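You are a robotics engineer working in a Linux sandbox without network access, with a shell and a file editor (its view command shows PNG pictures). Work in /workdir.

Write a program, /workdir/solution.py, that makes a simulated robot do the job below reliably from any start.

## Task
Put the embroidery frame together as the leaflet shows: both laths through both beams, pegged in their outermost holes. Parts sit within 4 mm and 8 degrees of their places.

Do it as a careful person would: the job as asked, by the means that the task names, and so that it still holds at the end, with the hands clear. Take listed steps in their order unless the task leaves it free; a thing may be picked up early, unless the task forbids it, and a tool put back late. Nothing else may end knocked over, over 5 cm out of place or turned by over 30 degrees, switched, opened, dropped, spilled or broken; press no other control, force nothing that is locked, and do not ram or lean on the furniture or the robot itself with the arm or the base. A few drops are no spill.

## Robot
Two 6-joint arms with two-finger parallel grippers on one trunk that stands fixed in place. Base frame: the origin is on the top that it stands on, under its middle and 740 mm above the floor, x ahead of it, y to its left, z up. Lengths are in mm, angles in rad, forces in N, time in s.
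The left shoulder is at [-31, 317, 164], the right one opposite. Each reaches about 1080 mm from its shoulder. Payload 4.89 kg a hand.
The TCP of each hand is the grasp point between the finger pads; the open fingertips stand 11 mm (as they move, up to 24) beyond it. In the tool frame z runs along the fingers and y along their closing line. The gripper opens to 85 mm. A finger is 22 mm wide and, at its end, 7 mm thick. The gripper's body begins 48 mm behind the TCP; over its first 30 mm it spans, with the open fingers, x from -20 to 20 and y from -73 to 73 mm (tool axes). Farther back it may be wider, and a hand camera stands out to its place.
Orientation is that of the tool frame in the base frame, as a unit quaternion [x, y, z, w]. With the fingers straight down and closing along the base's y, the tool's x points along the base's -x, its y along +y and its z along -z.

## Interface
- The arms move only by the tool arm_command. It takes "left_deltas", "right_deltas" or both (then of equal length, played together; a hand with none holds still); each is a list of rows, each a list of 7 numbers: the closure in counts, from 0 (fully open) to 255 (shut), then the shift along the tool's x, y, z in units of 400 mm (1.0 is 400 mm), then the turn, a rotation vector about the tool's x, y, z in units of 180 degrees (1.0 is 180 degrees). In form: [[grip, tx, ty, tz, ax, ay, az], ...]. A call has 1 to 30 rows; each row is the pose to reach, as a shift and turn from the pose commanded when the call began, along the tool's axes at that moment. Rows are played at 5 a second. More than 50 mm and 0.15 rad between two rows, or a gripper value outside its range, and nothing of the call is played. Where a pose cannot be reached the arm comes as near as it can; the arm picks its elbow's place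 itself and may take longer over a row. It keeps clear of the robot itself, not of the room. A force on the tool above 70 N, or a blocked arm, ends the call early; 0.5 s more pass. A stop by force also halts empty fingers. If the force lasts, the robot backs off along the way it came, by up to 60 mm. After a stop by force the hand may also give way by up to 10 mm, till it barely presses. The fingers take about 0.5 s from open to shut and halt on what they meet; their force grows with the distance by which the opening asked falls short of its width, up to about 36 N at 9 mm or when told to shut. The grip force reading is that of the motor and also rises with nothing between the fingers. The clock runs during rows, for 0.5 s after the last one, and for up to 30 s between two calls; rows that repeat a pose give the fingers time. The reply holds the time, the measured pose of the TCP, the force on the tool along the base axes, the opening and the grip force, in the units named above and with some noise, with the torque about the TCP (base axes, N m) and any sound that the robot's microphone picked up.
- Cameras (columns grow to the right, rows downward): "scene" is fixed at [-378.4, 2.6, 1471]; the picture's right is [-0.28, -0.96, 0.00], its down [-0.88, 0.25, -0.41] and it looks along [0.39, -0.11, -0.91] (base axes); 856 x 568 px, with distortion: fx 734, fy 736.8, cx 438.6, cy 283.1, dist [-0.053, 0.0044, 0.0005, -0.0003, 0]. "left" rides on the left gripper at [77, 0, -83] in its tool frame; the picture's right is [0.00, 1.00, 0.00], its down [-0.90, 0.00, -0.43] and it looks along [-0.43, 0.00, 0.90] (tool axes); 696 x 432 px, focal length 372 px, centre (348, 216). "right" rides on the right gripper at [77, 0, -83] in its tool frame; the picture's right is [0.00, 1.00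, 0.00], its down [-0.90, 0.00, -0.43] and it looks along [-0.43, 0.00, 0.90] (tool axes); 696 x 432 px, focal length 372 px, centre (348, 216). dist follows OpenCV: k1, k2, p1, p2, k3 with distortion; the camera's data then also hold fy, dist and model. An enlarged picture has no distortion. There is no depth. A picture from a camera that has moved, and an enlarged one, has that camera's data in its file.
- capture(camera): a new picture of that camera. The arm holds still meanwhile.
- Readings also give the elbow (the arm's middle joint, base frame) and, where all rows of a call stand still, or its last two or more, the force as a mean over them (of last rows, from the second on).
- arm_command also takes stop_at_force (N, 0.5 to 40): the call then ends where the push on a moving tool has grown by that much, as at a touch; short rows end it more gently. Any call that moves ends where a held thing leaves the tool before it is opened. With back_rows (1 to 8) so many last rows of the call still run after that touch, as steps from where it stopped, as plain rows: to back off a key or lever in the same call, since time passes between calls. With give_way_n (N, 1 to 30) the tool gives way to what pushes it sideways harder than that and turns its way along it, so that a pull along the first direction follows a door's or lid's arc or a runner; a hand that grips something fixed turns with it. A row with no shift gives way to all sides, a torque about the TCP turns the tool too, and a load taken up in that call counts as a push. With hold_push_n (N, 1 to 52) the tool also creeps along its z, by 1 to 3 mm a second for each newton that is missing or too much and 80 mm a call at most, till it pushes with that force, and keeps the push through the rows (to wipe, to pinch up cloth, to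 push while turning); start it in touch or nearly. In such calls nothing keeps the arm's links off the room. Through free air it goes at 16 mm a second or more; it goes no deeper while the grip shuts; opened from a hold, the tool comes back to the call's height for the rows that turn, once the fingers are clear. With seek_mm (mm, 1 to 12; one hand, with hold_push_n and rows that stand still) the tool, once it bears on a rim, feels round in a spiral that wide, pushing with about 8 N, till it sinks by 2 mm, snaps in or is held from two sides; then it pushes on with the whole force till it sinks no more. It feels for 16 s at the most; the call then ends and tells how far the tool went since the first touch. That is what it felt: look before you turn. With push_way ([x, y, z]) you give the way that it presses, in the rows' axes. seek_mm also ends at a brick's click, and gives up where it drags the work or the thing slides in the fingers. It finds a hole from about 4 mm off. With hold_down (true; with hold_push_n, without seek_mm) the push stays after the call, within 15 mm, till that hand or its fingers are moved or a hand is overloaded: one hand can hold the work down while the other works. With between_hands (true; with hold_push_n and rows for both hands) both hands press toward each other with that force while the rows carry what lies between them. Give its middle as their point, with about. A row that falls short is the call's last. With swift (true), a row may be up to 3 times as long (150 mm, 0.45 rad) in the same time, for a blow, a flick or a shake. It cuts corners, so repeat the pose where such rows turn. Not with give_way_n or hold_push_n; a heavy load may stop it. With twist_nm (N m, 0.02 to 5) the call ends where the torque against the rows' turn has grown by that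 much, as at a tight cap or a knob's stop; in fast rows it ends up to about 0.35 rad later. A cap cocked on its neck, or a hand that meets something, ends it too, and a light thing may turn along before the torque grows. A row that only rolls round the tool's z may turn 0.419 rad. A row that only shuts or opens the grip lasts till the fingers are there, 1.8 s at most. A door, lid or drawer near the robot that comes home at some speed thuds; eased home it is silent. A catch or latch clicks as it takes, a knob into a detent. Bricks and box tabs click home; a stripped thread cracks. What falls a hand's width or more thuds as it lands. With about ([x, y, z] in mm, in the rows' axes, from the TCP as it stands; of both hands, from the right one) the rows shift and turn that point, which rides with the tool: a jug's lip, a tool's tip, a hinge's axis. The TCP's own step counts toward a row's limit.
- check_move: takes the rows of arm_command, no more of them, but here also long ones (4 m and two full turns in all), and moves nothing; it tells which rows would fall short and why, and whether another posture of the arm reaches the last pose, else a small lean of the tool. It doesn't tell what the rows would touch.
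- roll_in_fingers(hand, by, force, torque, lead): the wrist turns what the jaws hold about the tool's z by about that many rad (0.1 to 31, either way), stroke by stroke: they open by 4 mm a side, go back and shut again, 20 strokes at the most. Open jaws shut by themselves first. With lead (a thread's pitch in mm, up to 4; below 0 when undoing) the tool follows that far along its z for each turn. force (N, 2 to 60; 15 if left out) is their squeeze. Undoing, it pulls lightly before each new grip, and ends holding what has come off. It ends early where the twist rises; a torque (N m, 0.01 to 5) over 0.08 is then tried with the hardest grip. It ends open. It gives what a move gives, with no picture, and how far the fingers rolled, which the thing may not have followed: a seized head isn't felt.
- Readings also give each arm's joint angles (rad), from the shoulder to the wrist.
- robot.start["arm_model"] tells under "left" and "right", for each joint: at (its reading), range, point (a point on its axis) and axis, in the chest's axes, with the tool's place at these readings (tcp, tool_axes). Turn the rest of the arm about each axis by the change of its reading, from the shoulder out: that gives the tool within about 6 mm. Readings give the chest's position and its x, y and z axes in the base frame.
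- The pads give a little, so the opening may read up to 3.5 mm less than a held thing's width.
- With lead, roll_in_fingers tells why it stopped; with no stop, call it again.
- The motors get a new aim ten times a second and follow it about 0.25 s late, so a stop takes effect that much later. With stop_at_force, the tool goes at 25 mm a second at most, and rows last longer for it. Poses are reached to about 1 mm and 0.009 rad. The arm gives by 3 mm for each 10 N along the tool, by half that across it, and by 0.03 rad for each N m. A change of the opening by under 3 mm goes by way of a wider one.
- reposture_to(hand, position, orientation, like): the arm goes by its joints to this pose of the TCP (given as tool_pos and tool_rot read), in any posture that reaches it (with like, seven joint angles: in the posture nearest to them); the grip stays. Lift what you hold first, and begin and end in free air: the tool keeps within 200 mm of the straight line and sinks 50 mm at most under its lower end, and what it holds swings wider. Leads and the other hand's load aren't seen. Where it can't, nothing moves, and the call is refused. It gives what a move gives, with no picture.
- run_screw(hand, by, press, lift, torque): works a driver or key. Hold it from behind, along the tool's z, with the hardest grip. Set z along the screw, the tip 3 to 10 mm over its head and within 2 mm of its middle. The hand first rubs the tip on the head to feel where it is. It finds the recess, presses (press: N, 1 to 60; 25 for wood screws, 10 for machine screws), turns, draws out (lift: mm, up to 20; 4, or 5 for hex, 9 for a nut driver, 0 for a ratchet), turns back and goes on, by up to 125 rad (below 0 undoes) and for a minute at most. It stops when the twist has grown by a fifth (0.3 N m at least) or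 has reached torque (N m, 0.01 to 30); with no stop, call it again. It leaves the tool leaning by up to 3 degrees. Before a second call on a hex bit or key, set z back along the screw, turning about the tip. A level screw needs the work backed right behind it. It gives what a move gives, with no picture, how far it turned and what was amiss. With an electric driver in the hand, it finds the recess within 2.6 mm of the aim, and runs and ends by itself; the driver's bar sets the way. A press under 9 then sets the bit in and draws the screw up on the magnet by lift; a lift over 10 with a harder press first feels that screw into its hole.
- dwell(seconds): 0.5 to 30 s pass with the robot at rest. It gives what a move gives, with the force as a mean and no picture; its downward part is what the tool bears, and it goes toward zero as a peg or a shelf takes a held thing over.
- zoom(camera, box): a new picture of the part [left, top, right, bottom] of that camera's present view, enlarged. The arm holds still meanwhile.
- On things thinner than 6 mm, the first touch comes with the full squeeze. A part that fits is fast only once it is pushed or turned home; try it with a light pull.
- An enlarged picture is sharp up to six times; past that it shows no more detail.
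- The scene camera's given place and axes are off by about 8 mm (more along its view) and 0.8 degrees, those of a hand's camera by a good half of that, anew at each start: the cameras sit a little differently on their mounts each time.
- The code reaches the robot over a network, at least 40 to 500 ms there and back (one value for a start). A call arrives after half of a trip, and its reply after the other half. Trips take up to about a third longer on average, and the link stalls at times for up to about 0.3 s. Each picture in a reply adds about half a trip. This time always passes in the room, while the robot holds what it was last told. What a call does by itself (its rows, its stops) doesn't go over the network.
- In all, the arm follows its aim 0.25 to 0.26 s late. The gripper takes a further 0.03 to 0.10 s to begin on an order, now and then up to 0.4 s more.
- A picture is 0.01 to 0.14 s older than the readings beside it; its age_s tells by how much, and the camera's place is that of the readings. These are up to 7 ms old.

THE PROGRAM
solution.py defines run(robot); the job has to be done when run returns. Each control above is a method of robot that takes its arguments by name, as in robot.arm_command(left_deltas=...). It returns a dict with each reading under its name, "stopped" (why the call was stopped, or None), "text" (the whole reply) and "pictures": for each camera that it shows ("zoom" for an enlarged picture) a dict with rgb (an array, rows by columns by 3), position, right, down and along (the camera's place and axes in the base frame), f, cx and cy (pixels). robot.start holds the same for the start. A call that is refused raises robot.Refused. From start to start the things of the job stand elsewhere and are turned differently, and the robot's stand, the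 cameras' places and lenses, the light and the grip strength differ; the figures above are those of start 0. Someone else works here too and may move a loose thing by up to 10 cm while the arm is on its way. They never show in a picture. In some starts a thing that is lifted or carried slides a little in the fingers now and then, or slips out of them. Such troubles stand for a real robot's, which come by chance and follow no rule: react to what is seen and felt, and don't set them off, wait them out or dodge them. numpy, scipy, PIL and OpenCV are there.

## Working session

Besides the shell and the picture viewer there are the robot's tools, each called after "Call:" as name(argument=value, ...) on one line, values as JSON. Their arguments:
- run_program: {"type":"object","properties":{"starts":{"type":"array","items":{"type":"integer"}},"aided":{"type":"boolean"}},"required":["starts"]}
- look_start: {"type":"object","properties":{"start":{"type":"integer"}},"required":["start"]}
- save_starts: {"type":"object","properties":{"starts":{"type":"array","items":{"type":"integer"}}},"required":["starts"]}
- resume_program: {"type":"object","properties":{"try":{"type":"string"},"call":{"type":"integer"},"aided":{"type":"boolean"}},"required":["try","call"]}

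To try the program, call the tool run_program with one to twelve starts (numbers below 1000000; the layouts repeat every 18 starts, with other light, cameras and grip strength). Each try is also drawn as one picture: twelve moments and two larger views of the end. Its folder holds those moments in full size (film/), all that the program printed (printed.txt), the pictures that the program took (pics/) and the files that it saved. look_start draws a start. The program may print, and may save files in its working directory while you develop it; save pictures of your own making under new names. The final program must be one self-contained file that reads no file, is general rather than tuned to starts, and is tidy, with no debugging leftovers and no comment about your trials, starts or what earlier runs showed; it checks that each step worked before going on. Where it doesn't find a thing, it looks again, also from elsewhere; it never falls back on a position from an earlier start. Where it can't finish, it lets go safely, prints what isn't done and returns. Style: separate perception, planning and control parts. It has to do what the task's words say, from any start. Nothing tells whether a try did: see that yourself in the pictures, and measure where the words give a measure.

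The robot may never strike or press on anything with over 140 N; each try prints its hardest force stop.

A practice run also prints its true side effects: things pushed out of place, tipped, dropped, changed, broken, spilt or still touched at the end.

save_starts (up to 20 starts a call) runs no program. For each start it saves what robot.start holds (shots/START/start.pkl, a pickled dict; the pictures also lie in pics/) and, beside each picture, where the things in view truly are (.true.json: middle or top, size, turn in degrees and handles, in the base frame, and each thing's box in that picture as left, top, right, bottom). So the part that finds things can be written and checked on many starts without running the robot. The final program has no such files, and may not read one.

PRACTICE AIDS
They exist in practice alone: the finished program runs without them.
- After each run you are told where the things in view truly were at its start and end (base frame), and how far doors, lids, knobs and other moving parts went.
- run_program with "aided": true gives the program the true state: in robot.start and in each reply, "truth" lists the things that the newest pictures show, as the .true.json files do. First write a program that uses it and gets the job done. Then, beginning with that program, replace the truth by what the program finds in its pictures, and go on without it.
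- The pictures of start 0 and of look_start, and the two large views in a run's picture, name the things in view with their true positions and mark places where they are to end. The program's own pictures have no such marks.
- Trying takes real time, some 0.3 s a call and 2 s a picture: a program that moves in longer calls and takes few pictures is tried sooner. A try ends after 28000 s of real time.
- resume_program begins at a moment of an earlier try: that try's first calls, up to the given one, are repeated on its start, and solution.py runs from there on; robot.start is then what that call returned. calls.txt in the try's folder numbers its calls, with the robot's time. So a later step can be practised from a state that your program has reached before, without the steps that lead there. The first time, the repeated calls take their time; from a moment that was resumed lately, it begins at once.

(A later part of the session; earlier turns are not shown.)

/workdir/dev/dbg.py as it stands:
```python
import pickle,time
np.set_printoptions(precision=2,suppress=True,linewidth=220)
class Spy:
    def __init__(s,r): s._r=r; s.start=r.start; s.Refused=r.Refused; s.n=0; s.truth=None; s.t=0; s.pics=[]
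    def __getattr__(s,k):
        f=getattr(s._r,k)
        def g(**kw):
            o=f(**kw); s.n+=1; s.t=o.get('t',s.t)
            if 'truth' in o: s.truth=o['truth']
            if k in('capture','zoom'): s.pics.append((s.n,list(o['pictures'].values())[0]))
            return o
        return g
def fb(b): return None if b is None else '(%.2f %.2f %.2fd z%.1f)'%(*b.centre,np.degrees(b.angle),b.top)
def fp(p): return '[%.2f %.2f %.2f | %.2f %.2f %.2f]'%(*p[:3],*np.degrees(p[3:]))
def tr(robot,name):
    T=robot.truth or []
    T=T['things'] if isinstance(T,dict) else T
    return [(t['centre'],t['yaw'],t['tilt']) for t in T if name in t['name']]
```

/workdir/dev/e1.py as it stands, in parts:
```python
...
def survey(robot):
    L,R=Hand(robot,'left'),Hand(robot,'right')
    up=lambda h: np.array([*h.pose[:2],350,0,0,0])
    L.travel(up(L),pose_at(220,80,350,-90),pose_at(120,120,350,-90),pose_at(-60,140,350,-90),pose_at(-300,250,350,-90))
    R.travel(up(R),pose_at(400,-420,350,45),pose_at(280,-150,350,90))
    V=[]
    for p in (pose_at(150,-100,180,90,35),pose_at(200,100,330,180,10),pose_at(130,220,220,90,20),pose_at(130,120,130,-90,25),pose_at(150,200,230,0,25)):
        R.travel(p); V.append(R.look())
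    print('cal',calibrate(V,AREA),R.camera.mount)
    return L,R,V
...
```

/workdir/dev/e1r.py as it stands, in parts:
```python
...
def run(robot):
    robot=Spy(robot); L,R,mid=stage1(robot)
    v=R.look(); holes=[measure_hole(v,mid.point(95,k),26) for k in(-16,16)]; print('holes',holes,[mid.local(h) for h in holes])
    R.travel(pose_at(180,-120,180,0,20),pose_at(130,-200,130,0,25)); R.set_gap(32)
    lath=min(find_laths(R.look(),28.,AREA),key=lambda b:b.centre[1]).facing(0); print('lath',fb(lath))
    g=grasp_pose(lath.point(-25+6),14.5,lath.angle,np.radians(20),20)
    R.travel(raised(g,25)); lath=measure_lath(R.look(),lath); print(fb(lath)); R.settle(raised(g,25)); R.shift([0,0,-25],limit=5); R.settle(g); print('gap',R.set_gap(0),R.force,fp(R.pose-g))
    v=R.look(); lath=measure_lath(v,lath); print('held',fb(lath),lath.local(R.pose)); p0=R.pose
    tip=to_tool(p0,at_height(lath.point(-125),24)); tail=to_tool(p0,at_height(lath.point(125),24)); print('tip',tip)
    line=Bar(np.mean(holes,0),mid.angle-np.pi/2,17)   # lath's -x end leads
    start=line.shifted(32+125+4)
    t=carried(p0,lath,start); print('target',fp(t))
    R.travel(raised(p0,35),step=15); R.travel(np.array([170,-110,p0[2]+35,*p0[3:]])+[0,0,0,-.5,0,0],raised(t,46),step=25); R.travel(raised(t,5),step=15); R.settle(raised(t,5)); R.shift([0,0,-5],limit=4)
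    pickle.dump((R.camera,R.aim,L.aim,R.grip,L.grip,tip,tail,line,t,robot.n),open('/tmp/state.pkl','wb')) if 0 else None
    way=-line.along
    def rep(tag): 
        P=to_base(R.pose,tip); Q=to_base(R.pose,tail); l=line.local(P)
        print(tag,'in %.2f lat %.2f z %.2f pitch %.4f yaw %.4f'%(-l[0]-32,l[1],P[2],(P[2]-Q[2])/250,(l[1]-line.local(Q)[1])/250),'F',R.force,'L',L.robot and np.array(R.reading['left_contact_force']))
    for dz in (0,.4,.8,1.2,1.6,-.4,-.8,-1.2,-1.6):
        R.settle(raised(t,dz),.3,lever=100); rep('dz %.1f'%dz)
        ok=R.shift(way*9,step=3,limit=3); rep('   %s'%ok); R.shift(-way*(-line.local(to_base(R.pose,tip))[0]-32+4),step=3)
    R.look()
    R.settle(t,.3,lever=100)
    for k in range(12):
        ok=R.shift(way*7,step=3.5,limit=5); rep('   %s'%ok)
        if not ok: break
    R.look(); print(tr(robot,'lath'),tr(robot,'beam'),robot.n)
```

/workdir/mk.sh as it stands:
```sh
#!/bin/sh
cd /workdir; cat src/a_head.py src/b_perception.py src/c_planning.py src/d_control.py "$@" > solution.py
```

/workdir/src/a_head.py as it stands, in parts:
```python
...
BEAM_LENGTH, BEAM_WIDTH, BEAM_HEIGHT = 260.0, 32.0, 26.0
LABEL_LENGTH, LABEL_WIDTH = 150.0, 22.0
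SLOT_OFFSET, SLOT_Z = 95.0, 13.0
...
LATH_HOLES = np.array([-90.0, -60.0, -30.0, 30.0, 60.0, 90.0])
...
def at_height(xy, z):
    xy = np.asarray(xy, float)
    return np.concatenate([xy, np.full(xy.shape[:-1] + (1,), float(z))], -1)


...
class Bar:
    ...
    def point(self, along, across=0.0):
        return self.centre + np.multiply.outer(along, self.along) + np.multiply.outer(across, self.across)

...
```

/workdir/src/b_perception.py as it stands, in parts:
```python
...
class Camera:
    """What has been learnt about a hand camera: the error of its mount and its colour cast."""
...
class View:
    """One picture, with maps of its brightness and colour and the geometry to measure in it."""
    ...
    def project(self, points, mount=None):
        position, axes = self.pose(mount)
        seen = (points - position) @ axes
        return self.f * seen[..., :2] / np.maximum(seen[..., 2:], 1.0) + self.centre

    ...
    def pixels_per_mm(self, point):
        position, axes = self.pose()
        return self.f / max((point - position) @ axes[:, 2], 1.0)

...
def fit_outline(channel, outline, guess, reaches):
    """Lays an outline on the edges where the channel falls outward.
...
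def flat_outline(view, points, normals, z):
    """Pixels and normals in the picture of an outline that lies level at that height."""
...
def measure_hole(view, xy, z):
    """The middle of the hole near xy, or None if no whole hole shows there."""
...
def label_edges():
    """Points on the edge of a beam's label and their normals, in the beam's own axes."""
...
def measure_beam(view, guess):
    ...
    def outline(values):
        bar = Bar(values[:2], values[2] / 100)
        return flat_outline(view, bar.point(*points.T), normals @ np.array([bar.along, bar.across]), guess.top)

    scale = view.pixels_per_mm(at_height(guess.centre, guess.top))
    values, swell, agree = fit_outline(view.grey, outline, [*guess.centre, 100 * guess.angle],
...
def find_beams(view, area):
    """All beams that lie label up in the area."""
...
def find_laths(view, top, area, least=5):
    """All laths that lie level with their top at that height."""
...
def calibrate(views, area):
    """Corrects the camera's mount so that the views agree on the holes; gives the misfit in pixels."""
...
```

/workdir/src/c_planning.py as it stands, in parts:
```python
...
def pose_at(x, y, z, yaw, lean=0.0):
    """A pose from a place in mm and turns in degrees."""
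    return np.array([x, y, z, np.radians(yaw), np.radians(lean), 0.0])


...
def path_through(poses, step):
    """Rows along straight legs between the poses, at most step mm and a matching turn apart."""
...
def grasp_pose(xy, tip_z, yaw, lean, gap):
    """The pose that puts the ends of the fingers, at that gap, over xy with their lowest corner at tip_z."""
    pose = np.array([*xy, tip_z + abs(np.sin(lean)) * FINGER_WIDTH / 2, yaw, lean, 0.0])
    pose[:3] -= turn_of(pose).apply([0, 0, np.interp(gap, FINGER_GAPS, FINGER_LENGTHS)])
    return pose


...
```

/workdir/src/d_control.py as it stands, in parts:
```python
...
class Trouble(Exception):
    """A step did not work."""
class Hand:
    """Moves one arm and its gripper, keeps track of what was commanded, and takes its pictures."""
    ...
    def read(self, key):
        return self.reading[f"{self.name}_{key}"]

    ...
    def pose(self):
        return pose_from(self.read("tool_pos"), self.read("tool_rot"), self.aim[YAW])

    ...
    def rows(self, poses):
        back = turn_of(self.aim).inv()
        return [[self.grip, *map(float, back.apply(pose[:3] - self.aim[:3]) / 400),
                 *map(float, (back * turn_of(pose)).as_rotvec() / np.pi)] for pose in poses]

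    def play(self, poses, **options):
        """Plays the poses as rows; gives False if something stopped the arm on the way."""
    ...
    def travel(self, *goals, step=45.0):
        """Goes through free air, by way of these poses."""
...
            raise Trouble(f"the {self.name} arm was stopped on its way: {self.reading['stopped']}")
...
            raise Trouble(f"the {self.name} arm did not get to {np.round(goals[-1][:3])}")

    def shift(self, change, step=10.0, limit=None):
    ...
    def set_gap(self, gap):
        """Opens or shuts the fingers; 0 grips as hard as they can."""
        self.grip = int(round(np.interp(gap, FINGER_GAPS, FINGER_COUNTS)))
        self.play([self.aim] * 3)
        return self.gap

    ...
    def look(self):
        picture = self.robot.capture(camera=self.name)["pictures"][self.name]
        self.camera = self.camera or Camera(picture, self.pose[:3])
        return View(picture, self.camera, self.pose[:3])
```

Call:
run_program(starts=[4,7], aided=true)

```text
start 4: the program ran to its end; ended at 60 s after 24 calls; force stops 0; side effects: none; picture: runs/014_start4/film.png
truly, at the start (base frame, mm): frame beam middle [101.0, 155.0, 13.0], turned -89.0 degrees; frame lath middle [106.0, -161.0, 24.0], turned -90.0 degrees; frame lath middle [106.0, -213.0, 24.0], turned -90.0 degrees; brass peg middle [30.0, -271.0, 32.0], turned 90.0 degrees; brass peg middle [80.0, -271.0, 32.0], turned 90.0 degrees; brass peg middle [130.0, -271.0, 32.0], turned 90.0 degrees; brass peg middle [180.0, -271.0, 32.0], turned 90.0 degrees; frame leaflet middle [443.0, 65.0, 133.0], turned -72.0 degrees; yellow t-shirt middle [322.0, -444.0, 9.0], its own corners (two of the hem, then the upper outer ends) [[388.0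, -323.0, 2.0], [381.0, -324.0, 16.0], [459.0, -425.0, 9.0], [468.0, -435.0, 10.0]], the middle of its top edge [226.0, -347.0, 23.0], 32% lying open
truly, at the end (base frame, mm): frame lath middle [106.0, -161.0, 24.0], turned -90.0 degrees; frame lath middle [106.0, -213.0, 24.0], turned -90.0 degrees; brass peg middle [30.0, -271.0, 32.0], turned 90.0 degrees; brass peg middle [80.0, -271.0, 32.0], turned 90.0 degrees; brass peg middle [130.0, -271.0, 32.0], turned 90.0 degrees; brass peg middle [180.0, -271.0, 32.0], turned 90.0 degrees; lath board middle [106.0, -216.0, 17.0], turned -90.0 degrees; frame leaflet middle [443.0, 65.0, 133.0], turned -72.0 degrees; yellow t-shirt middle [322.0, -444.0, 9.0], its own corners (two of the hem, then the upper outer ends) [[388.0, -323.0, 2.0], [381.0, -324.0, 16.0], [459.0, -425.0, 9.0], [468.0, -435.0, 10.0]], the middle of its top edge [226.0, -347.0, 23.0], 32% lying open
[474.30 -21.10 269.70 | 0.00 0.00 -0.00] [274.60 -757.10 310.50 | 0.00 0.00 -0.00]
[1.50 1.00 -1.50 | -0.16 0.08 -0.24][1.50 0.70 -1.40 | -0.16 0.24 -0.08] [1.50 0.70 -1.40 | -0.16 0.24 -0.08]
[-2.60 2.30 -2.70 | -0.16 0.08 -0.24][-2.30 2.10 -2.60 | -0.16 0.00 -0.16] [-2.30 2.10 -2.60 | -0.16 0.00 -0.16]
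[0.40 3.50 -0.90 | 0.22 0.05 0.10][0.50 3.50 -0.70 | 0.28 -0.10 -0.09] [0.50 3.50 -0.70 | 0.28 -0.10 -0.09]
[-2.10 -0.70 3.10 | -0.22 0.10 -0.10][-2.00 -0.80 3.10 | -0.23 0.10 0.02] [-2.00 -0.80 3.00 | -0.23 0.10 0.02]
[0.00 -0.10 0.90 | 0.08 -0.13 -0.01][0.00 -0.20 1.10 | 0.24 -0.05 0.04] [0.00 -0.10 1.10 | 0.24 -0.05 0.04]
[0.00 -0.50 -0.20 | 0.05 -0.17 0.16][0.10 -0.50 -0.20 | 0.22 -0.17 0.12] [0.10 -0.50 -0.20 | 0.22 -0.17 0.12]
[-1.00 -0.40 0.10 | -0.18 0.07 0.27][-0.90 -0.40 0.20 | -0.18 0.07 0.27] [-0.90 -0.40 0.10 | -0.18 0.07 0.27]
[-2.00 -0.40 -0.10 | 0.16 0.15 0.03][-2.00 -0.30 -0.20 | 0.19 0.23 -0.06] [-2.00 -0.30 -0.20 | 0.19 0.23 -0.06]

start 7: the program ran to its end; ended at 60 s after 24 calls; force stops 0; side effects: none; picture: runs/014_start7/film.png
truly, at the start (base frame, mm): frame beam middle [124.0, 145.0, 13.0], turned -95.0 degrees; frame beam middle [92.0, 297.0, 13.0], turned -87.0 degrees; frame lath middle [132.0, -162.0, 24.0], turned -91.0 degrees; frame lath middle [131.0, -214.0, 24.0], turned -91.0 degrees; brass peg middle [56.0, -271.0, 32.0], turned 89.0 degrees; brass peg middle [106.0, -272.0, 32.0], turned 89.0 degrees; brass peg middle [156.0, -272.0, 32.0], turned 89.0 degrees; brass peg middle [206.0, -273.0, 32.0], turned 89.0 degrees; frame leaflet middle [389.0, -23.0, 133.0], turned -90.0 degrees; lath board middle [131.0, -217.0, 17.0], turned -91.0 degrees
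truly, at the end (base frame, mm): frame beam middle [124.0, 145.0, 13.0], turned -95.0 degrees; frame beam middle [92.0, 297.0, 13.0], turned -87.0 degrees; frame lath middle [132.0, -162.0, 24.0], turned -91.0 degrees; frame lath middle [131.0, -214.0, 24.0], turned -91.0 degrees; brass peg middle [56.0, -271.0, 32.0], turned 89.0 degrees; brass peg middle [106.0, -272.0, 32.0], turned 89.0 degrees; brass peg middle [156.0, -272.0, 32.0], turned 89.0 degrees; brass peg middle [206.0, -273.0, 32.0], turned 89.0 degrees; lath board middle [131.0, -217.0, 17.0], turned -91.0 degrees; frame leaflet middle [389.0, -23.0, 133.0], turned -90.0 degrees; yellow t-shirt middle [322.0, -444.0, 9.0], its own corners (two of the hem, then the upper outer ends) [[388.0, -323.0, 2.0], [381.0, -324.0, 16.0], [459.0, -425.0, 9.0], [468.0, -435.0, 10.0]], the middle of its top edge [226.0, -347.0, 23.0], 32% lying open
[384.00 -60.20 334.80 | 0.00 0.00 -0.00] [302.40 -774.80 329.00 | 0.00 0.00 0.11]
[-0.20 -0.10 -0.30 | -0.08 -0.08 -0.08][-0.10 0.10 -0.30 | -0.08 -0.16 -0.00] [-0.20 0.10 -0.30 | -0.08 -0.16 -0.00]
[-1.70 0.00 0.40 | 0.16 0.24 0.08][-1.40 -0.10 0.40 | -0.00 0.08 0.08] [-1.40 -0.10 0.40 | -0.00 0.08 0.08]
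[-0.70 1.30 1.60 | -0.24 -0.03 0.50][-0.50 1.30 1.80 | -0.21 -0.10 0.41] [-0.50 1.30 1.80 | -0.21 -0.10 0.41]
[0.10 0.30 0.30 | -0.12 0.33 0.01][0.10 0.20 0.40 | -0.24 0.33 0.14] [0.10 0.20 0.30 | -0.24 0.33 0.14]
[-0.50 0.10 1.20 | -0.13 -0.05 0.27][-0.30 0.00 1.30 | -0.14 -0.13 0.35] [-0.30 0.00 1.30 | -0.14 -0.13 0.35]
[-0.20 0.40 0.30 | -0.14 0.16 -0.14][-0.20 0.40 0.30 | -0.14 0.16 -0.14] [-0.20 0.40 0.30 | -0.14 0.16 -0.14]
[-0.20 0.20 0.30 | -0.03 0.07 0.12][-0.10 0.10 0.40 | -0.15 0.07 0.15] [-0.10 0.10 0.30 | -0.15 0.07 0.15]
[-0.40 -0.60 0.40 | 0.00 -0.13 -0.00][-0.50 -0.40 0.30 | -0.09 -0.10 0.03] [-0.50 -0.40 0.30 | -0.09 -0.10 0.03]
```

```bash
cd /workdir; python3 - <<'E'
s=open('src/d_control.py').read()
s=s.replace('''        self.aim[:3] = self.pose[:3]
        if not self.play(path_through([self.aim, *goals], step) + [goals[-1]], ):
''','''        if not self.play(path_through([self.aim, *goals], step) + [goals[-1]]):
''')
s=s.replace('''        if np.linalg.norm(self.pose[:3] - goals[-1][:3]) > 6:
            raise Trouble(f"the {self.name} arm did not get to {np.round(goals[-1][:3])}")
''','''        error = self.pose[:3] - self.aim[:3]
        self.aim[:3] += error * (1.0 if np.linalg.norm(error) > 10 else 0.2)
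        if np.linalg.norm(error) > 10:
            raise Trouble(f"the {self.name} arm did not get to {np.round(goals[-1][:3])}")
''')
open('src/d_control.py','w').write(s)
E
./mk.sh dev/dbg.py dev/e1.py dev/e1r.py
```

```text
(no output)
```

Call:
run_program(starts=[4], aided=true)

```text
start 4: the program crashed; ended at 152 s after 88 calls; force stops 0; side effects: frame beam a is still touched; frame beam b is still touched; picture: runs/015_start4/film.png
truly, at the start (base frame, mm): frame beam middle [101.0, 155.0, 13.0], turned -89.0 degrees; frame lath middle [106.0, -161.0, 24.0], turned -90.0 degrees; frame lath middle [106.0, -213.0, 24.0], turned -90.0 degrees; brass peg middle [30.0, -271.0, 32.0], turned 90.0 degrees; brass peg middle [80.0, -271.0, 32.0], turned 90.0 degrees; brass peg middle [130.0, -271.0, 32.0], turned 90.0 degrees; brass peg middle [180.0, -271.0, 32.0], turned 90.0 degrees; frame leaflet middle [443.0, 65.0, 133.0], turned -72.0 degrees; yellow t-shirt middle [322.0, -444.0, 9.0], its own corners (two of the hem, then the upper outer ends) [[388.0, -323.0, 2.0], [381.0, -324.0, 16.0], [459.0, -425.0, 9.0], [468.0, -435.0, 10.0]], the middle of its top edge [226.0, -347.0, 23.0], 32% lying open
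truly, at the end (base frame, mm): frame beam middle [90.0, 141.0, 13.0], turned -90.0 degrees; frame beam middle [90.0, 173.0, 13.0], turned -90.0 degrees; frame lath middle [106.0, -161.0, 24.0], turned -90.0 degrees; frame lath middle [106.0, -213.0, 24.0], turned -90.0 degrees; brass peg middle [30.0, -271.0, 32.0], turned 90.0 degrees; brass peg middle [80.0, -271.0, 32.0], turned 90.0 degrees; brass peg middle [130.0, -271.0, 32.0], turned 90.0 degrees; lath board middle [106.0, -216.0, 17.0], turned -90.0 degrees; yellow t-shirt middle [322.0, -444.0, 9.0], its own corners (two of the hem, then the upper outer ends) [[388.0, -323.0, 2.0], [381.0, -324.0, 16.0], [459.0, -425.0, 9.0], [468.0, -435.0, 10.0]], the middle of its top edge [226.0, -347.0, 23.0], 32% lying open; frame leaflet middle [443.0, 65.0, 133.0], turned -72.0 degrees; pink scarf middle [345.0, 508.0, 18.0], its own corners [[384.0, 483.0, 1.0], [445.0, 590.0, 1.0], [250.0, 601.0, 1.0], [215.0, 441.0, 1.0]], 37% lying open
cal 0.04968245267968639 [ 2.71  2.41  1.63 -0.   -0.   -0.  ]
(101.20 155.14 -179.37d z26.0) (127.47 296.90 178.41d z26.0)
hover (101.90 155.41 0.61d z26.0)
desc True [0.90 -1.41 -1.46 | -0.03 0.00 0.11]
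gap 32.1 [0.4 0.7 1.1] [0.60 -1.81 -1.16 | -0.03 0.00 -0.00]
left (95.02 146.25 0.05d z26.0) [([94.0, 146.0, 13.0], -90.0, 0), ([127.0, 297.0, 13.0], -92.0, 0)]
desc False [0.65 -1.09 15.54 | 0.22 -0.00 0.23]
gap 0.0 [-0.6 -3.3  8.4] [1.15 -1.39 18.44 | 0.22 -0.11 -0.12]
desc True [1.76 -3.70 -0.76 | -0.06 -0.00 -0.11]
gap 32.0 [-1.  -0.8  1.3] [1.76 -3.50 -0.36 | -0.06 -0.01 -0.34]
hover (100.39 222.59 -0.49d z26.0)
desc True [-0.19 -0.19 0.64 | 0.38 -0.11 -0.00]
gap 31.7 [0.9 0.  1. ] [-0.19 -0.19 0.84 | 0.38 -0.11 -0.00]
left (95.41 203.91 0.11d z26.0) [([94.0, 146.0, 13.0], -90.0, 0), ([95.0, 204.0, 13.0], -90.0, 0)]
side True [-0.4 -0.5  0.1]
(93.88 141.01 0.03d z26.0) (93.91 173.08 0.04d z26.0) [ 0.04 32.07]
end True [0.4 0.1 0.3]
(90.75 140.36 0.10d z26.0) (90.55 172.49 0.09d z26.0) [-0.14 32.14]
True
hold 64.2 [-1.6  2.3  2.5] [-0.85 0.71 1.43 | -0.10 0.00 -0.11]
(90.25 140.85 0.09d z26.0) (90.14 172.91 -0.00d z26.0)
holes [array([185.14, 140.53]), array([185.25, 172.51])] [array([ 94.46, -16.05]), array([94.62, 15.93])]
lath (106.04 -212.68 -0.23d z28.0)
Traceback (most recent call last):
  File "solution.py", line 637, in run
    R.travel(raised(g,25)); lath=measure_lath(R.look(),lath); print(fb(lath)); R.settle(raised(g,25)); R.shift([0,0,-25],limit=5); R.settle(g); print('gap',R.set_gap(0),R.force,fp(R.pose-g))
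    ~~~~~~~~^^^^^^^^^^^^^^
  File "solution.py", line 514, in travel
    raise Trouble(f"the {self.name} arm did not get to {np.round(goals[-1][:3])}")
<run_path>.Trouble: the right arm did not get to [  95. -213.   66.]
```

```bash
cd /workdir; sed -i 's/g=grasp_pose(lath.point(-25+6),14.5,lath.angle,np.radians(20),20)/g=grasp_pose(lath.point(-25-7),14,lath.angle,np.radians(30),20)/' dev/e1r.py; ./mk.sh dev/dbg.py dev/e1.py dev/e1r.py
cat > dev/short.py <<'E'
E
```

```text
(no output)
```

Call:
run_program(starts=[4], aided=true)

```text
start 4: the program crashed; ended at 85 s after 50 calls; force stops 0; side effects: none; picture: runs/016_start4/film.png
truly, at the start (base frame, mm): frame beam middle [101.0, 155.0, 13.0], turned -89.0 degrees; frame lath middle [106.0, -161.0, 24.0], turned -90.0 degrees; frame lath middle [106.0, -213.0, 24.0], turned -90.0 degrees; brass peg middle [30.0, -271.0, 32.0], turned 90.0 degrees; brass peg middle [80.0, -271.0, 32.0], turned 90.0 degrees; brass peg middle [130.0, -271.0, 32.0], turned 90.0 degrees; brass peg middle [180.0, -271.0, 32.0], turned 90.0 degrees; frame leaflet middle [443.0, 65.0, 133.0], turned -72.0 degrees; yellow t-shirt middle [322.0, -444.0, 9.0], its own corners (two of the hem, then the upper outer ends) [[388.0, -323.0, 2.0], [381.0, -324.0, 16.0], [459.0, -425.0, 9.0], [468.0, -435.0, 10.0]], the middle of its top edge [226.0, -347.0, 23.0], 32% lying open
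truly, at the end (base frame, mm): frame beam middle [97.0, 140.0, 13.0], turned -91.0 degrees; frame beam middle [96.0, 172.0, 13.0], turned -91.0 degrees; frame lath middle [106.0, -161.0, 24.0], turned -90.0 degrees; frame lath middle [106.0, -213.0, 24.0], turned -90.0 degrees; brass peg middle [30.0, -271.0, 32.0], turned 90.0 degrees; brass peg middle [80.0, -271.0, 32.0], turned 90.0 degrees; brass peg middle [130.0, -271.0, 32.0], turned 90.0 degrees; brass peg middle [180.0, -271.0, 32.0], turned 90.0 degrees; frame leaflet middle [443.0, 65.0, 133.0], turned -72.0 degrees; pink scarf middle [345.0, 508.0, 18.0], its own corners [[384.0, 483.0, 1.0], [445.0, 590.0, 1.0], [250.0, 601.0, 1.0], [215.0, 441.0, 1.0]], 37% lying open; lath board middle [106.0, -216.0, 17.0], turned -90.0 degrees
cal inf [0. 0. 0. 0. 0. 0.]
(97.64 152.36 -179.58d z26.0) (124.64 294.98 178.09d z26.0)
hover (98.64 152.76 0.40d z26.0)
desc True [-0.04 -1.46 -0.96 | 0.06 -0.23 -0.23]
gap 32.2 [0.5 0.9 0.8] [-0.04 -1.26 -0.66 | 0.06 -0.23 -0.46]
left (94.91 144.12 0.06d z26.0) [([97.0, 147.0, 13.0], -90.0, 0), ([127.0, 297.0, 13.0], -92.0, 0)]
desc True [1.08 -0.55 -1.66 | 0.07 0.12 -0.11]
gap 32.0 [ 0.4 -0.8  0.6] [1.28 -0.65 -1.36 | 0.07 -0.35 0.11]
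hover (102.27 219.52 -0.28d z26.0)
desc True [-0.47 -3.22 -0.76 | -0.07 -0.00 0.23]
gap 32.0 [0.  0.3 0.1] [-0.47 -3.02 -0.56 | -0.07 -0.00 0.11]
left (94.13 195.65 -0.54d z26.0) [([97.0, 147.0, 13.0], -90.0, 0), ([97.0, 198.0, 13.0], -90.0, 0)]
side True [ 0.3 -0.6  0.1]
Traceback (most recent call last):
  File "solution.py", line 632, in run
    robot=Spy(robot); L,R,mid=stage1(robot)
                              ~~~~~~^^^^^^^
  File "solution.py", line 619, in stage1
    mid=a.shifted(0,12); a,b=pair(R.look(),mid); print(fb(a),fb(b),a.local(b.centre)); mid=middle(a,b)
                                                                   ^^^^^^^
AttributeError: 'NoneType' object has no attribute 'local'
```

```bash
cd /workdir; cat > dev/e2.py <<'E'
def run(robot):
    robot=Spy(robot)
    L,R=Hand(robot,'left'),Hand(robot,'right'); shots=[]
    up=lambda h: np.array([*h.pose[:2],350,0,0,0])
    L.travel(up(L),pose_at(220,80,350,-90),pose_at(120,120,350,-90),pose_at(-60,140,350,-90),pose_at(-300,250,350,-90))
    R.travel(up(R),pose_at(400,-420,350,45),pose_at(280,-150,350,90))
    for p in [(190,-120,260,180,5),(150,-100,180,90,35),(120,-130,90,90,15),(140,-170,130,0,25),(110,-190,70,0,30),(150,-90,200,0,25),(180,100,330,0,15),(150,200,200,0,25),(120,130,70,0,0),(130,120,130,-90,25),(120,110,70,-90,10),(150,200,220,90,20),(120,170,80,90,10),(120,140,120,180,0),(200,100,330,180,10)]:
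        try: R.travel(pose_at(*p))
        except Trouble as e: print(p,e,R.reading['text'][:200])
        r=robot.capture(camera='right'); shots.append(('right',r['pictures']['right'],R.pose[:3],R.read('tool_rot'),r['truth']))
    pickle.dump(shots,open('survey.pkl','wb'))
E
./mk.sh dev/dbg.py dev/e2.py
```

```text
(no output)
```

Call:
run_program(starts=[4,9,14,16], aided=true)

```text
start 4: the program ran to its end; ended at 54 s after 32 calls; force stops 0; side effects: none; picture: runs/017_start4/film.png
truly, at the start (base frame, mm): frame beam middle [101.0, 155.0, 13.0], turned -89.0 degrees; frame lath middle [106.0, -161.0, 24.0], turned -90.0 degrees; frame lath middle [106.0, -213.0, 24.0], turned -90.0 degrees; brass peg middle [30.0, -271.0, 32.0], turned 90.0 degrees; brass peg middle [80.0, -271.0, 32.0], turned 90.0 degrees; brass peg middle [130.0, -271.0, 32.0], turned 90.0 degrees; brass peg middle [180.0, -271.0, 32.0], turned 90.0 degrees; frame leaflet middle [443.0, 65.0, 133.0], turned -72.0 degrees; yellow t-shirt middle [322.0, -444.0, 9.0], its own corners (two of the hem, then the upper outer ends) [[388.0, -323.0, 2.0], [381.0, -324.0, 16.0], [459.0, -425.0, 9.0], [468.0, -435.0, 10.0]], the middle of its top edge [226.0, -347.0, 23.0], 32% lying open
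truly, at the end (base frame, mm): frame beam middle [101.0, 155.0, 13.0], turned -89.0 degrees; frame beam middle [127.0, 297.0, 13.0], turned -92.0 degrees; frame lath middle [106.0, -161.0, 24.0], turned -90.0 degrees; frame lath middle [106.0, -213.0, 24.0], turned -90.0 degrees; brass peg middle [30.0, -271.0, 32.0], turned 90.0 degrees; brass peg middle [80.0, -271.0, 32.0], turned 90.0 degrees; brass peg middle [130.0, -271.0, 32.0], turned 90.0 degrees; brass peg middle [180.0, -271.0, 32.0], turned 90.0 degrees; frame leaflet middle [443.0, 65.0, 133.0], turned -72.0 degrees

start 9: the program ran to its end; ended at 50 s after 32 calls; force stops 0; side effects: none; picture: runs/017_start9/film.png
truly, at the start (base frame, mm): frame beam middle [99.0, 138.0, 13.0], turned -95.0 degrees; frame beam middle [92.0, 261.0, 13.0], turned -63.0 degrees; frame lath middle [108.0, -161.0, 24.0], turned -92.0 degrees; frame lath middle [106.0, -213.0, 24.0], turned -92.0 degrees; brass peg middle [29.0, -268.0, 32.0], turned 88.0 degrees; brass peg middle [79.0, -270.0, 32.0], turned 88.0 degrees; brass peg middle [129.0, -271.0, 32.0], turned 88.0 degrees; brass peg middle [179.0, -273.0, 32.0], turned 88.0 degrees; frame leaflet middle [408.0, 32.0, 133.0], turned -90.0 degrees; yellow t-shirt middle [322.0, -444.0, 9.0], its own corners (two of the hem, then the upper outer ends) [[388.0, -323.0, 2.0], [381.0, -324.0, 16.0], [459.0, -425.0, 9.0], [468.0, -435.0, 10.0]], the middle of its top edge [226.0, -347.0, 23.0], 32% lying open
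truly, at the end (base frame, mm): frame beam middle [99.0, 138.0, 13.0], turned -95.0 degrees; frame beam middle [92.0, 261.0, 13.0], turned -63.0 degrees; frame lath middle [108.0, -161.0, 24.0], turned -92.0 degrees; frame lath middle [106.0, -213.0, 24.0], turned -92.0 degrees; brass peg middle [29.0, -268.0, 32.0], turned 88.0 degrees; brass peg middle [79.0, -270.0, 32.0], turned 88.0 degrees; brass peg middle [129.0, -271.0, 32.0], turned 88.0 degrees; brass peg middle [179.0, -273.0, 32.0], turned 88.0 degrees; frame leaflet middle [408.0, 32.0, 133.0], turned -90.0 degrees

start 14: the program ran to its end; ended at 55 s after 32 calls; force stops 0; side effects: none; picture: runs/017_start14/film.png
truly, at the start (base frame, mm): frame beam middle [84.0, 112.0, 13.0], turned -100.0 degrees; frame beam middle [94.0, 272.0, 13.0], turned -68.0 degrees; frame lath middle [108.0, -160.0, 24.0], turned -90.0 degrees; frame lath middle [108.0, -212.0, 24.0], turned -90.0 degrees; brass peg middle [33.0, -270.0, 32.0], turned 90.0 degrees; brass peg middle [83.0, -270.0, 32.0], turned 90.0 degrees; brass peg middle [133.0, -270.0, 32.0], turned 90.0 degrees; brass peg middle [183.0, -270.0, 32.0], turned 90.0 degrees; frame leaflet middle [429.0, 34.0, 133.0], turned -100.0 degrees; yellow t-shirt middle [322.0, -444.0, 9.0], its own corners (two of the hem, then the upper outer ends) [[388.0, -323.0, 2.0], [381.0, -324.0, 16.0], [459.0, -425.0, 9.0], [468.0, -435.0, 10.0]], the middle of its top edge [226.0, -347.0, 23.0], 32% lying open
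truly, at the end (base frame, mm): frame beam middle [84.0, 112.0, 13.0], turned -100.0 degrees; frame beam middle [94.0, 272.0, 13.0], turned -68.0 degrees; frame lath middle [108.0, -160.0, 24.0], turned -90.0 degrees; frame lath middle [108.0, -212.0, 24.0], turned -90.0 degrees; brass peg middle [33.0, -270.0, 32.0], turned 90.0 degrees; brass peg middle [83.0, -270.0, 32.0], turned 90.0 degrees; brass peg middle [133.0, -270.0, 32.0], turned 90.0 degrees; brass peg middle [183.0, -270.0, 32.0], turned 90.0 degrees; frame leaflet middle [429.0, 34.0, 133.0], turned -100.0 degrees

start 16: the program ran to its end; ended at 49 s after 32 calls; force stops 0; side effects: none; picture: runs/017_start16/film.png
truly, at the start (base frame, mm): frame beam middle [71.0, 129.0, 13.0], turned -68.0 degrees; frame beam middle [146.0, 304.0, 13.0], turned -102.0 degrees; frame lath middle [108.0, -160.0, 24.0], turned -90.0 degrees; frame lath middle [108.0, -212.0, 24.0], turned -90.0 degrees; brass peg middle [33.0, -270.0, 32.0], turned 90.0 degrees; brass peg middle [83.0, -270.0, 32.0], turned 90.0 degrees; brass peg middle [133.0, -270.0, 32.0], turned 90.0 degrees; brass peg middle [183.0, -270.0, 32.0], turned 90.0 degrees; frame leaflet middle [457.0, 65.0, 133.0], turned -80.0 degrees; yellow t-shirt middle [322.0, -444.0, 9.0], its own corners (two of the hem, then the upper outer ends) [[388.0, -323.0, 2.0], [381.0, -324.0, 16.0], [459.0, -425.0, 9.0], [468.0, -435.0, 10.0]], the middle of its top edge [226.0, -347.0, 23.0], 32% lying open
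truly, at the end (base frame, mm): frame beam middle [71.0, 129.0, 13.0], turned -68.0 degrees; frame beam middle [146.0, 304.0, 13.0], turned -102.0 degrees; frame lath middle [108.0, -160.0, 24.0], turned -90.0 degrees; frame lath middle [108.0, -212.0, 24.0], turned -90.0 degrees; brass peg middle [33.0, -270.0, 32.0], turned 90.0 degrees; brass peg middle [83.0, -270.0, 32.0], turned 90.0 degrees; brass peg middle [133.0, -270.0, 32.0], turned 90.0 degrees; brass peg middle [183.0, -270.0, 32.0], turned 90.0 degrees; frame leaflet middle [457.0, 65.0, 133.0], turned -80.0 degrees
```

```bash
cd /workdir; cat > dev/t_cal.py <<'E'
import sys,pickle,time,numpy as np
exec(open('/workdir/src/a_head.py').read()+open('/workdir/src/b_perception.py').read())
np.set_printoptions(precision=2,suppress=True,linewidth=200)
AREA=(-100,340,-340,380)
def label_end(view,beam,side):
    P,N=label_edges(); k=P[:,0]*side>52; P,N=P[k],N[k]; N=N@np.array([beam.along,beam.across])
    sc=view.pixels_per_mm(at_height(beam.point(side*75.),26))
    d,sw,ag=fit_outline(view.grey,lambda c:flat_outline(view,beam.point(*P.T)+c,N,26),[0,0],[max(2,2*sc),max(2,sc)])
    return beam.point(side*75.)+d if ag.mean()>.85 else None
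for s in sys.argv[1:]:
    S=pickle.load(open(f'/workdir/runs/{s}/survey.pkl','rb'))
    cam=Camera(S[0][1],S[0][2]); V=[View(v[1],cam,v[2]) for v in S]
    r=calibrate(V,AREA); print(s,r,cam.mount)
    B=find_beams(V[7],AREA); Ls=find_laths(V[1],28.,AREA); print(len(B),len(Ls))
    feats=[(l.point(k),28.,None) for l in Ls for k in LATH_HOLES]+[(b.point(k),26.,None) for b in B for k in(-95.,95.)]+[(b.point(75.*k),26.,(b,k)) for b in B for k in(-1,1)]
    O=[]
    for i,v in enumerate(V):
        for j,(xy,z,e) in enumerate(feats):
            m=measure_hole(v,xy,z) if e is None else label_end(v,*e)
            if m is not None: O.append((i,j,*v.project(at_height(m,z))))
    O=np.array(O); vi=O[:,0].astype(int); fi=O[:,1].astype(int); Z=np.array([f[1] for f in feats]); kind=np.array([0 if f[1]==28 else 1 if f[2] is None else 2 for f in feats])
    print('n',np.bincount(vi))
    def model(x,use):
        m=x[:6]; tilt=Rotation.from_rotvec(x[6:9]*use[0]); f=1+x[9]*use[1]; dz=x[10:13]*use[2]
        P=np.column_stack([x[13:].reshape(-1,2),Z+dz[kind]])[fi]; out=np.zeros((len(O),2))
        for i,v in enumerate(V):
            ax=tilt*v.given_axes; pos=np.array(S[i][2])+ax.apply(cam.from_tool+m[:3]); ax=(ax*Rotation.from_rotvec(m[3:])).as_matrix()
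            q=(P[vi==i]-pos)@ax; out[vi==i]=v.f*f*q[:,:2]/q[:,2:]+v.centre
        return out-O[:,2:]
    for use in((0,0,0),(1,0,0),(1,1,0),(1,0,1),(1,1,1)):
        x0=np.concatenate([cam.mount,np.zeros(7),np.array([f[0] for f in feats]).ravel()])
        x=least_squares(lambda x:np.concatenate([model(x,use).ravel(),x[6:13]*1e-3]),x0,loss='soft_l1',f_scale=.2,x_scale='jac').x
        e=np.linalg.norm(model(x,use),axis=1)
        print(use,'med %.3f p90 %.3f'%(np.median(e),np.percentile(e,90)),x[:3],x[3:6]*1e3,'tilt',x[6:9]*1e3,'f',round(x[9]*1e3,2),'dz',x[10:13],'b0',(x[13:].reshape(-1,2)[12:14]).mean(0))
        if use==(1,0,1): print('   per view',np.array([np.median(e[vi==i]) if (vi==i).any() else 0 for i in range(len(V))]))
E
python3 dev/t_cal.py 017_start4 017_start9 017_start14 017_start16
```

```text
017_start4 0.18766985573582012 [ 1.3   0.91  1.14 -0.    0.   -0.01]
2 2
n [16 12 12 12  8 15 17  7  2  4  4  7  4  6 13]
(0, 0, 0) med 0.213 p90 0.553 [1.29 0.72 1.18] [-3.84  1.21 -4.92] tilt [ 0. -0.  0.] f -0.0 dz [ 0. -0. -0.] b0 [101.08 155.1 ]
(1, 0, 0) med 0.192 p90 0.551 [1.23 0.68 1.32] [-3.95  1.4  -5.9 ] tilt [-0.56  0.5  -1.01] f 0.0 dz [ 0. -0. -0.] b0 [101.02 155.  ]
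(1, 1, 0) med 0.179 p90 0.530 [1.23 0.65 1.6 ] [-4.07  1.4  -5.61] tilt [-0.42  0.37 -0.76] f -1.31 dz [-0.  0.  0.] b0 [101.03 155.04]
(1, 0, 1) med 0.179 p90 0.477 [1.21 0.73 1.02] [-3.94  1.43 -6.04] tilt [-0.56  0.57 -0.95] f 0.0 dz [0.33 0.11 0.61] b0 [100.98 155.03]
   per view [0.3  0.1  0.27 0.08 0.13 0.18 0.17 0.5  0.2  0.44 0.3  0.17 0.59 0.4  0.16]
(1, 1, 1) med 0.186 p90 0.410 [1.22 0.69 1.33] [-4.06  1.43 -5.75] tilt [-0.4   0.43 -0.7 ] f -1.3 dz [0.28 0.11 0.62] b0 [101.   155.07]
017_start9 0.2152761636749046 [ 1.76 -8.33 -0.52 -0.01  0.   -0.01]
2 2
n [17 12 12 12  8 15 20  8  2  6  4  8  5  6 20]
(0, 0, 0) med 0.264 p90 0.448 [ 1.76 -8.33 -0.5 ] [-8.22  4.7  -8.3 ] tilt [ 0. -0. -0.] f 0.0 dz [-0.  0.  0.] b0 [ 92.22 260.64]
(1, 0, 0) med 0.257 p90 0.452 [ 1.7  -8.34 -0.48] [-8.24  4.88 -9.07] tilt [-0.15 -0.13 -0.88] f 0.0 dz [ 0.  0. -0.] b0 [ 92.27 260.61]
(1, 1, 0) med 0.253 p90 0.447 [ 1.69 -8.33 -0.63] [-8.21  4.9  -9.22] tilt [-0.21 -0.02 -1.  ] f 0.61 dz [-0. -0.  0.] b0 [ 92.24 260.58]
(1, 0, 1) med 0.192 p90 0.447 [ 1.71 -8.25 -0.51] [-8.02  4.85 -9.16] tilt [ 0.31 -0.38 -0.88] f -0.0 dz [-0.24  0.07  0.55] b0 [ 92.31 260.69]
   per view [0.37 0.19 0.57 0.36 0.14 0.16 0.14 0.26 0.38 0.22 0.14 0.19 0.15 0.08 0.15]
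(1, 1, 1) med 0.189 p90 0.439 [ 1.71 -8.25 -0.7 ] [-8.    4.86 -9.29] tilt [ 0.25 -0.29 -0.97] f 0.77 dz [-0.26  0.08  0.56] b0 [ 92.29 260.66]
017_start14 0.19680609941723254 [ 0.52  1.43  4.12  0.   -0.    0.  ]
2 2
n [17 12 12 12  8 14 19  6  2  6  2  7  3  4 20]
(0, 0, 0) med 0.209 p90 0.368 [0.51 1.42 4.22] [ 1.08 -0.95  0.19] tilt [-0.  0.  0.] f -0.0 dz [-0.  0. -0.] b0 [ 84.12 112.14]
(1, 0, 0) med 0.170 p90 0.356 [0.39 1.43 4.33] [ 1.13 -0.55 -1.97] tilt [-0.    0.83 -1.91] f -0.0 dz [-0. -0. -0.] b0 [ 83.94 112.17]
(1, 1, 0) med 0.165 p90 0.358 [0.39 1.43 4.28] [ 1.14 -0.53 -2.02] tilt [-0.04  0.88 -1.95] f 0.22 dz [-0.  0.  0.] b0 [ 83.93 112.17]
(1, 0, 1) med 0.154 p90 0.302 [0.39 1.42 4.49] [ 1.19 -0.54 -1.87] tilt [ 0.14  0.69 -1.94] f 0.0 dz [-0.28 -0.39  0.21] b0 [ 83.92 112.21]
   per view [0.28 0.08 0.12 0.17 0.15 0.12 0.1  0.16 0.12 0.19 0.22 0.23 0.74 0.22 0.11]
(1, 1, 1) med 0.153 p90 0.301 [0.39 1.42 4.45] [ 1.19 -0.53 -1.92] tilt [ 0.1   0.72 -1.98] f 0.17 dz [-0.26 -0.39  0.21] b0 [ 83.91 112.2 ]
017_start16 0.15386701614128967 [ 1.34 -4.18  2.33  0.   -0.   -0.  ]
2 2
n [14 12 12 12  8 15 19  7  2  4  3  8  3  6 20]
(0, 0, 0) med 0.194 p90 0.438 [ 1.38 -4.22  2.25] [ 3.8  -3.47 -3.91] tilt [-0. -0. -0.] f -0.0 dz [-0. -0. -0.] b0 [ 71.21 129.14]
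(1, 0, 0) med 0.138 p90 0.373 [ 1.34 -4.17  1.97] [ 3.93 -3.36 -4.1 ] tilt [ 0.64 -1.07 -0.45] f -0.0 dz [-0. -0. -0.] b0 [ 71.36 129.25]
(1, 1, 0) med 0.135 p90 0.362 [ 1.35 -4.18  2.03] [ 3.92 -3.38 -4.05] tilt [ 0.71 -1.11 -0.42] f -0.31 dz [-0. -0.  0.] b0 [ 71.36 129.26]
(1, 0, 1) med 0.141 p90 0.312 [ 1.32 -4.13  1.72] [ 3.93 -3.33 -4.29] tilt [ 0.64 -1.06 -0.52] f -0.0 dz [0.25 0.07 0.61] b0 [ 71.33 129.23]
   per view [0.15 0.21 0.13 0.14 0.09 0.09 0.15 0.21 0.21 0.08 0.26 0.11 0.4  0.37 0.1 ]
(1, 1, 1) med 0.145 p90 0.298 [ 1.33 -4.13  1.79] [ 3.92 -3.34 -4.25] tilt [ 0.72 -1.1  -0.5 ] f -0.29 dz [0.24 0.07 0.61] b0 [ 71.33 129.24]
```

```bash
cd /workdir; python3 - <<'E'
s=open('src/a_head.py').read()
s=s.replace("LABEL_LENGTH, LABEL_WIDTH = 150.0, 22.0","LABEL_LENGTH, LABEL_WIDTH, LABEL_THICKNESS = 150.0, 22.0, 0.5")
open('src/a_head.py','w').write(s)
s=open('src/b_perception.py').read()
s=s.replace('''        return flat_outline(view, bar.point(*points.T), normals @ np.array([bar.along, bar.across]), guess.top)
''','''        return flat_outline(view, bar.point(*points.T), normals @ np.array([bar.along, bar.across]),
                            guess.top + LABEL_THICKNESS)
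''')
open('src/b_perception.py','w').write(s)
s=open('dev/e1.py').read()
a=s.index('    for p in (pose_at(150,-100'); b=s.index("    print('cal'")
s=s[:a]+'''    for p in [(190,-120,260,180,5),(150,-100,180,90,35),(120,-130,90,90,15),(140,-170,130,0,25),(150,-90,200,0,25),(180,100,330,0,15),(150,200,200,0,25)]:
        R.travel(pose_at(*p)); V.append(R.look())
'''+s[b:]
open('dev/e1.py','w').write(s)
exec(open('/workdir/src/a_head.py').read()+open('/workdir/src/b_perception.py').read())
import pickle
np.set_printoptions(precision=2,suppress=True,linewidth=200)
for s in (4,9,14,16):
    S=pickle.load(open(f'/workdir/runs/017_start{s}/survey.pkl','rb'))
    cam=Camera(S[0][1],S[0][2]); V=[View(S[i][1],cam,S[i][2]) for i in (0,1,2,3,5,6,7)]
    print(calibrate(V,(-100,340,-340,380)),cam.mount[:3],cam.mount[3:]*1e3)
E
./mk.sh dev/dbg.py dev/e1.py dev/e1r.py
```

```text
0.15434125979473923 [1.25 0.97 1.06] [-3.01  1.43 -5.87]
0.1662099254852666 [ 1.5  -8.29 -1.01] [-8.4  5.8 -9.2]
0.13691244294306293 [0.28 1.53 3.71] [ 1.58  0.03 -0.19]
0.14608591128225817 [ 1.24 -4.36  2.  ] [ 3.21 -2.92 -3.93]
```

Call:
run_program(starts=[4], aided=true)

```text
start 4: the program crashed; ended at 147 s after 94 calls; force stops 0; side effects: frame beam a is still touched; frame beam b is still touched; picture: runs/018_start4/film.png
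truly, at the start (base frame, mm): frame beam middle [101.0, 155.0, 13.0], turned -89.0 degrees; frame lath middle [106.0, -161.0, 24.0], turned -90.0 degrees; frame lath middle [106.0, -213.0, 24.0], turned -90.0 degrees; brass peg middle [30.0, -271.0, 32.0], turned 90.0 degrees; brass peg middle [80.0, -271.0, 32.0], turned 90.0 degrees; brass peg middle [130.0, -271.0, 32.0], turned 90.0 degrees; brass peg middle [180.0, -271.0, 32.0], turned 90.0 degrees; frame leaflet middle [443.0, 65.0, 133.0], turned -72.0 degrees; yellow t-shirt middle [322.0, -444.0, 9.0], its own corners (two of the hem, then the upper outer ends) [[388.0, -323.0, 2.0], [381.0, -324.0, 16.0], [459.0, -425.0, 9.0], [468.0, -435.0, 10.0]], the middle of its top edge [226.0, -347.0, 23.0], 32% lying open
truly, at the end (base frame, mm): frame beam middle [89.0, 147.0, 13.0], turned -90.0 degrees; frame beam middle [89.0, 179.0, 13.0], turned -90.0 degrees; frame lath middle [106.0, -161.0, 24.0], turned -90.0 degrees; frame lath middle [106.0, -213.0, 24.0], turned -90.0 degrees; brass peg middle [30.0, -271.0, 32.0], turned 90.0 degrees; brass peg middle [80.0, -271.0, 32.0], turned 90.0 degrees; lath board middle [106.0, -216.0, 17.0], turned -90.0 degrees; yellow t-shirt middle [322.0, -444.0, 9.0], its own corners (two of the hem, then the upper outer ends) [[388.0, -323.0, 2.0], [381.0, -324.0, 16.0], [459.0, -425.0, 9.0], [468.0, -435.0, 10.0]], the middle of its top edge [226.0, -347.0, 23.0], 32% lying open; frame leaflet middle [443.0, 65.0, 133.0], turned -72.0 degrees; pink scarf middle [345.0, 508.0, 18.0], its own corners [[384.0, 483.0, 1.0], [445.0, 590.0, 1.0], [250.0, 601.0, 1.0], [215.0, 441.0, 1.0]], 37% lying open
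cal 0.15478882401621338 [ 1.16  0.7   1.25 -0.    0.   -0.01]
(101.17 155.03 -179.34d z26.0) (127.27 296.86 178.47d z26.0)
hover (101.31 154.83 0.69d z26.0)
desc True [-2.11 1.47 -0.76 | -0.12 0.11 -0.00]
gap 32.0 [-0.2 -0.4 -0.5] [-2.01 1.27 -0.66 | -0.12 0.12 0.11]
left (94.58 150.38 0.17d z26.0) [([95.0, 150.0, 13.0], -90.0, 0), ([127.0, 297.0, 13.0], -92.0, 0)]
desc True [0.04 1.11 -0.06 | 0.04 -0.34 -0.00]
gap 31.9 [-0.4  0.5 -0.3] [0.04 1.01 0.14 | 0.04 -0.35 0.11]
hover (101.97 227.43 0.07d z26.0)
desc True [-0.37 -1.43 0.74 | 0.16 -0.12 -0.23]
gap 32.1 [ 0.1  1.  -0.8] [-0.47 -1.23 1.04 | 0.16 -0.12 -0.23]
left (94.02 205.28 0.20d z26.0) [([95.0, 150.0, 13.0], -90.0, 0), ([94.0, 205.0, 13.0], -90.0, 0)]
side True [-0.2  0.3 -0.3]
(94.50 144.98 0.15d z26.0) (94.12 177.00 0.15d z26.0) [-0.3  32.02]
end True [1.3 0.4 0.3]
(89.37 144.99 0.09d z26.0) (89.22 177.13 0.09d z26.0) [-0.1  32.14]
True
hold 64.0 [-0.1  0.2 -0.7] [-1.10 1.37 0.53 | 0.02 0.00 -0.00]
(89.28 146.36 0.19d z26.0) (89.05 178.29 0.16d z26.0)
holes [array([184.12, 146.68]), array([184.07, 178.66])] [array([ 94.8 , -14.53]), array([94.8 , 17.46])]
lath (105.70 -213.23 -0.20d z28.0)
(105.62 -213.03 -0.17d z28.0)
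gap 0.0 [0.  0.5 0.4] [3.05 -0.04 29.52 | 0.04 -0.45 0.16]
Traceback (most recent call last):
  File "solution.py", line 639, in run
    v=R.look(); lath=measure_lath(v,lath); print('held',fb(lath),lath.local(R.pose)); p0=R.pose
                                                                 ^^^^^^^^^^
AttributeError: 'NoneType' object has no attribute 'local'
```

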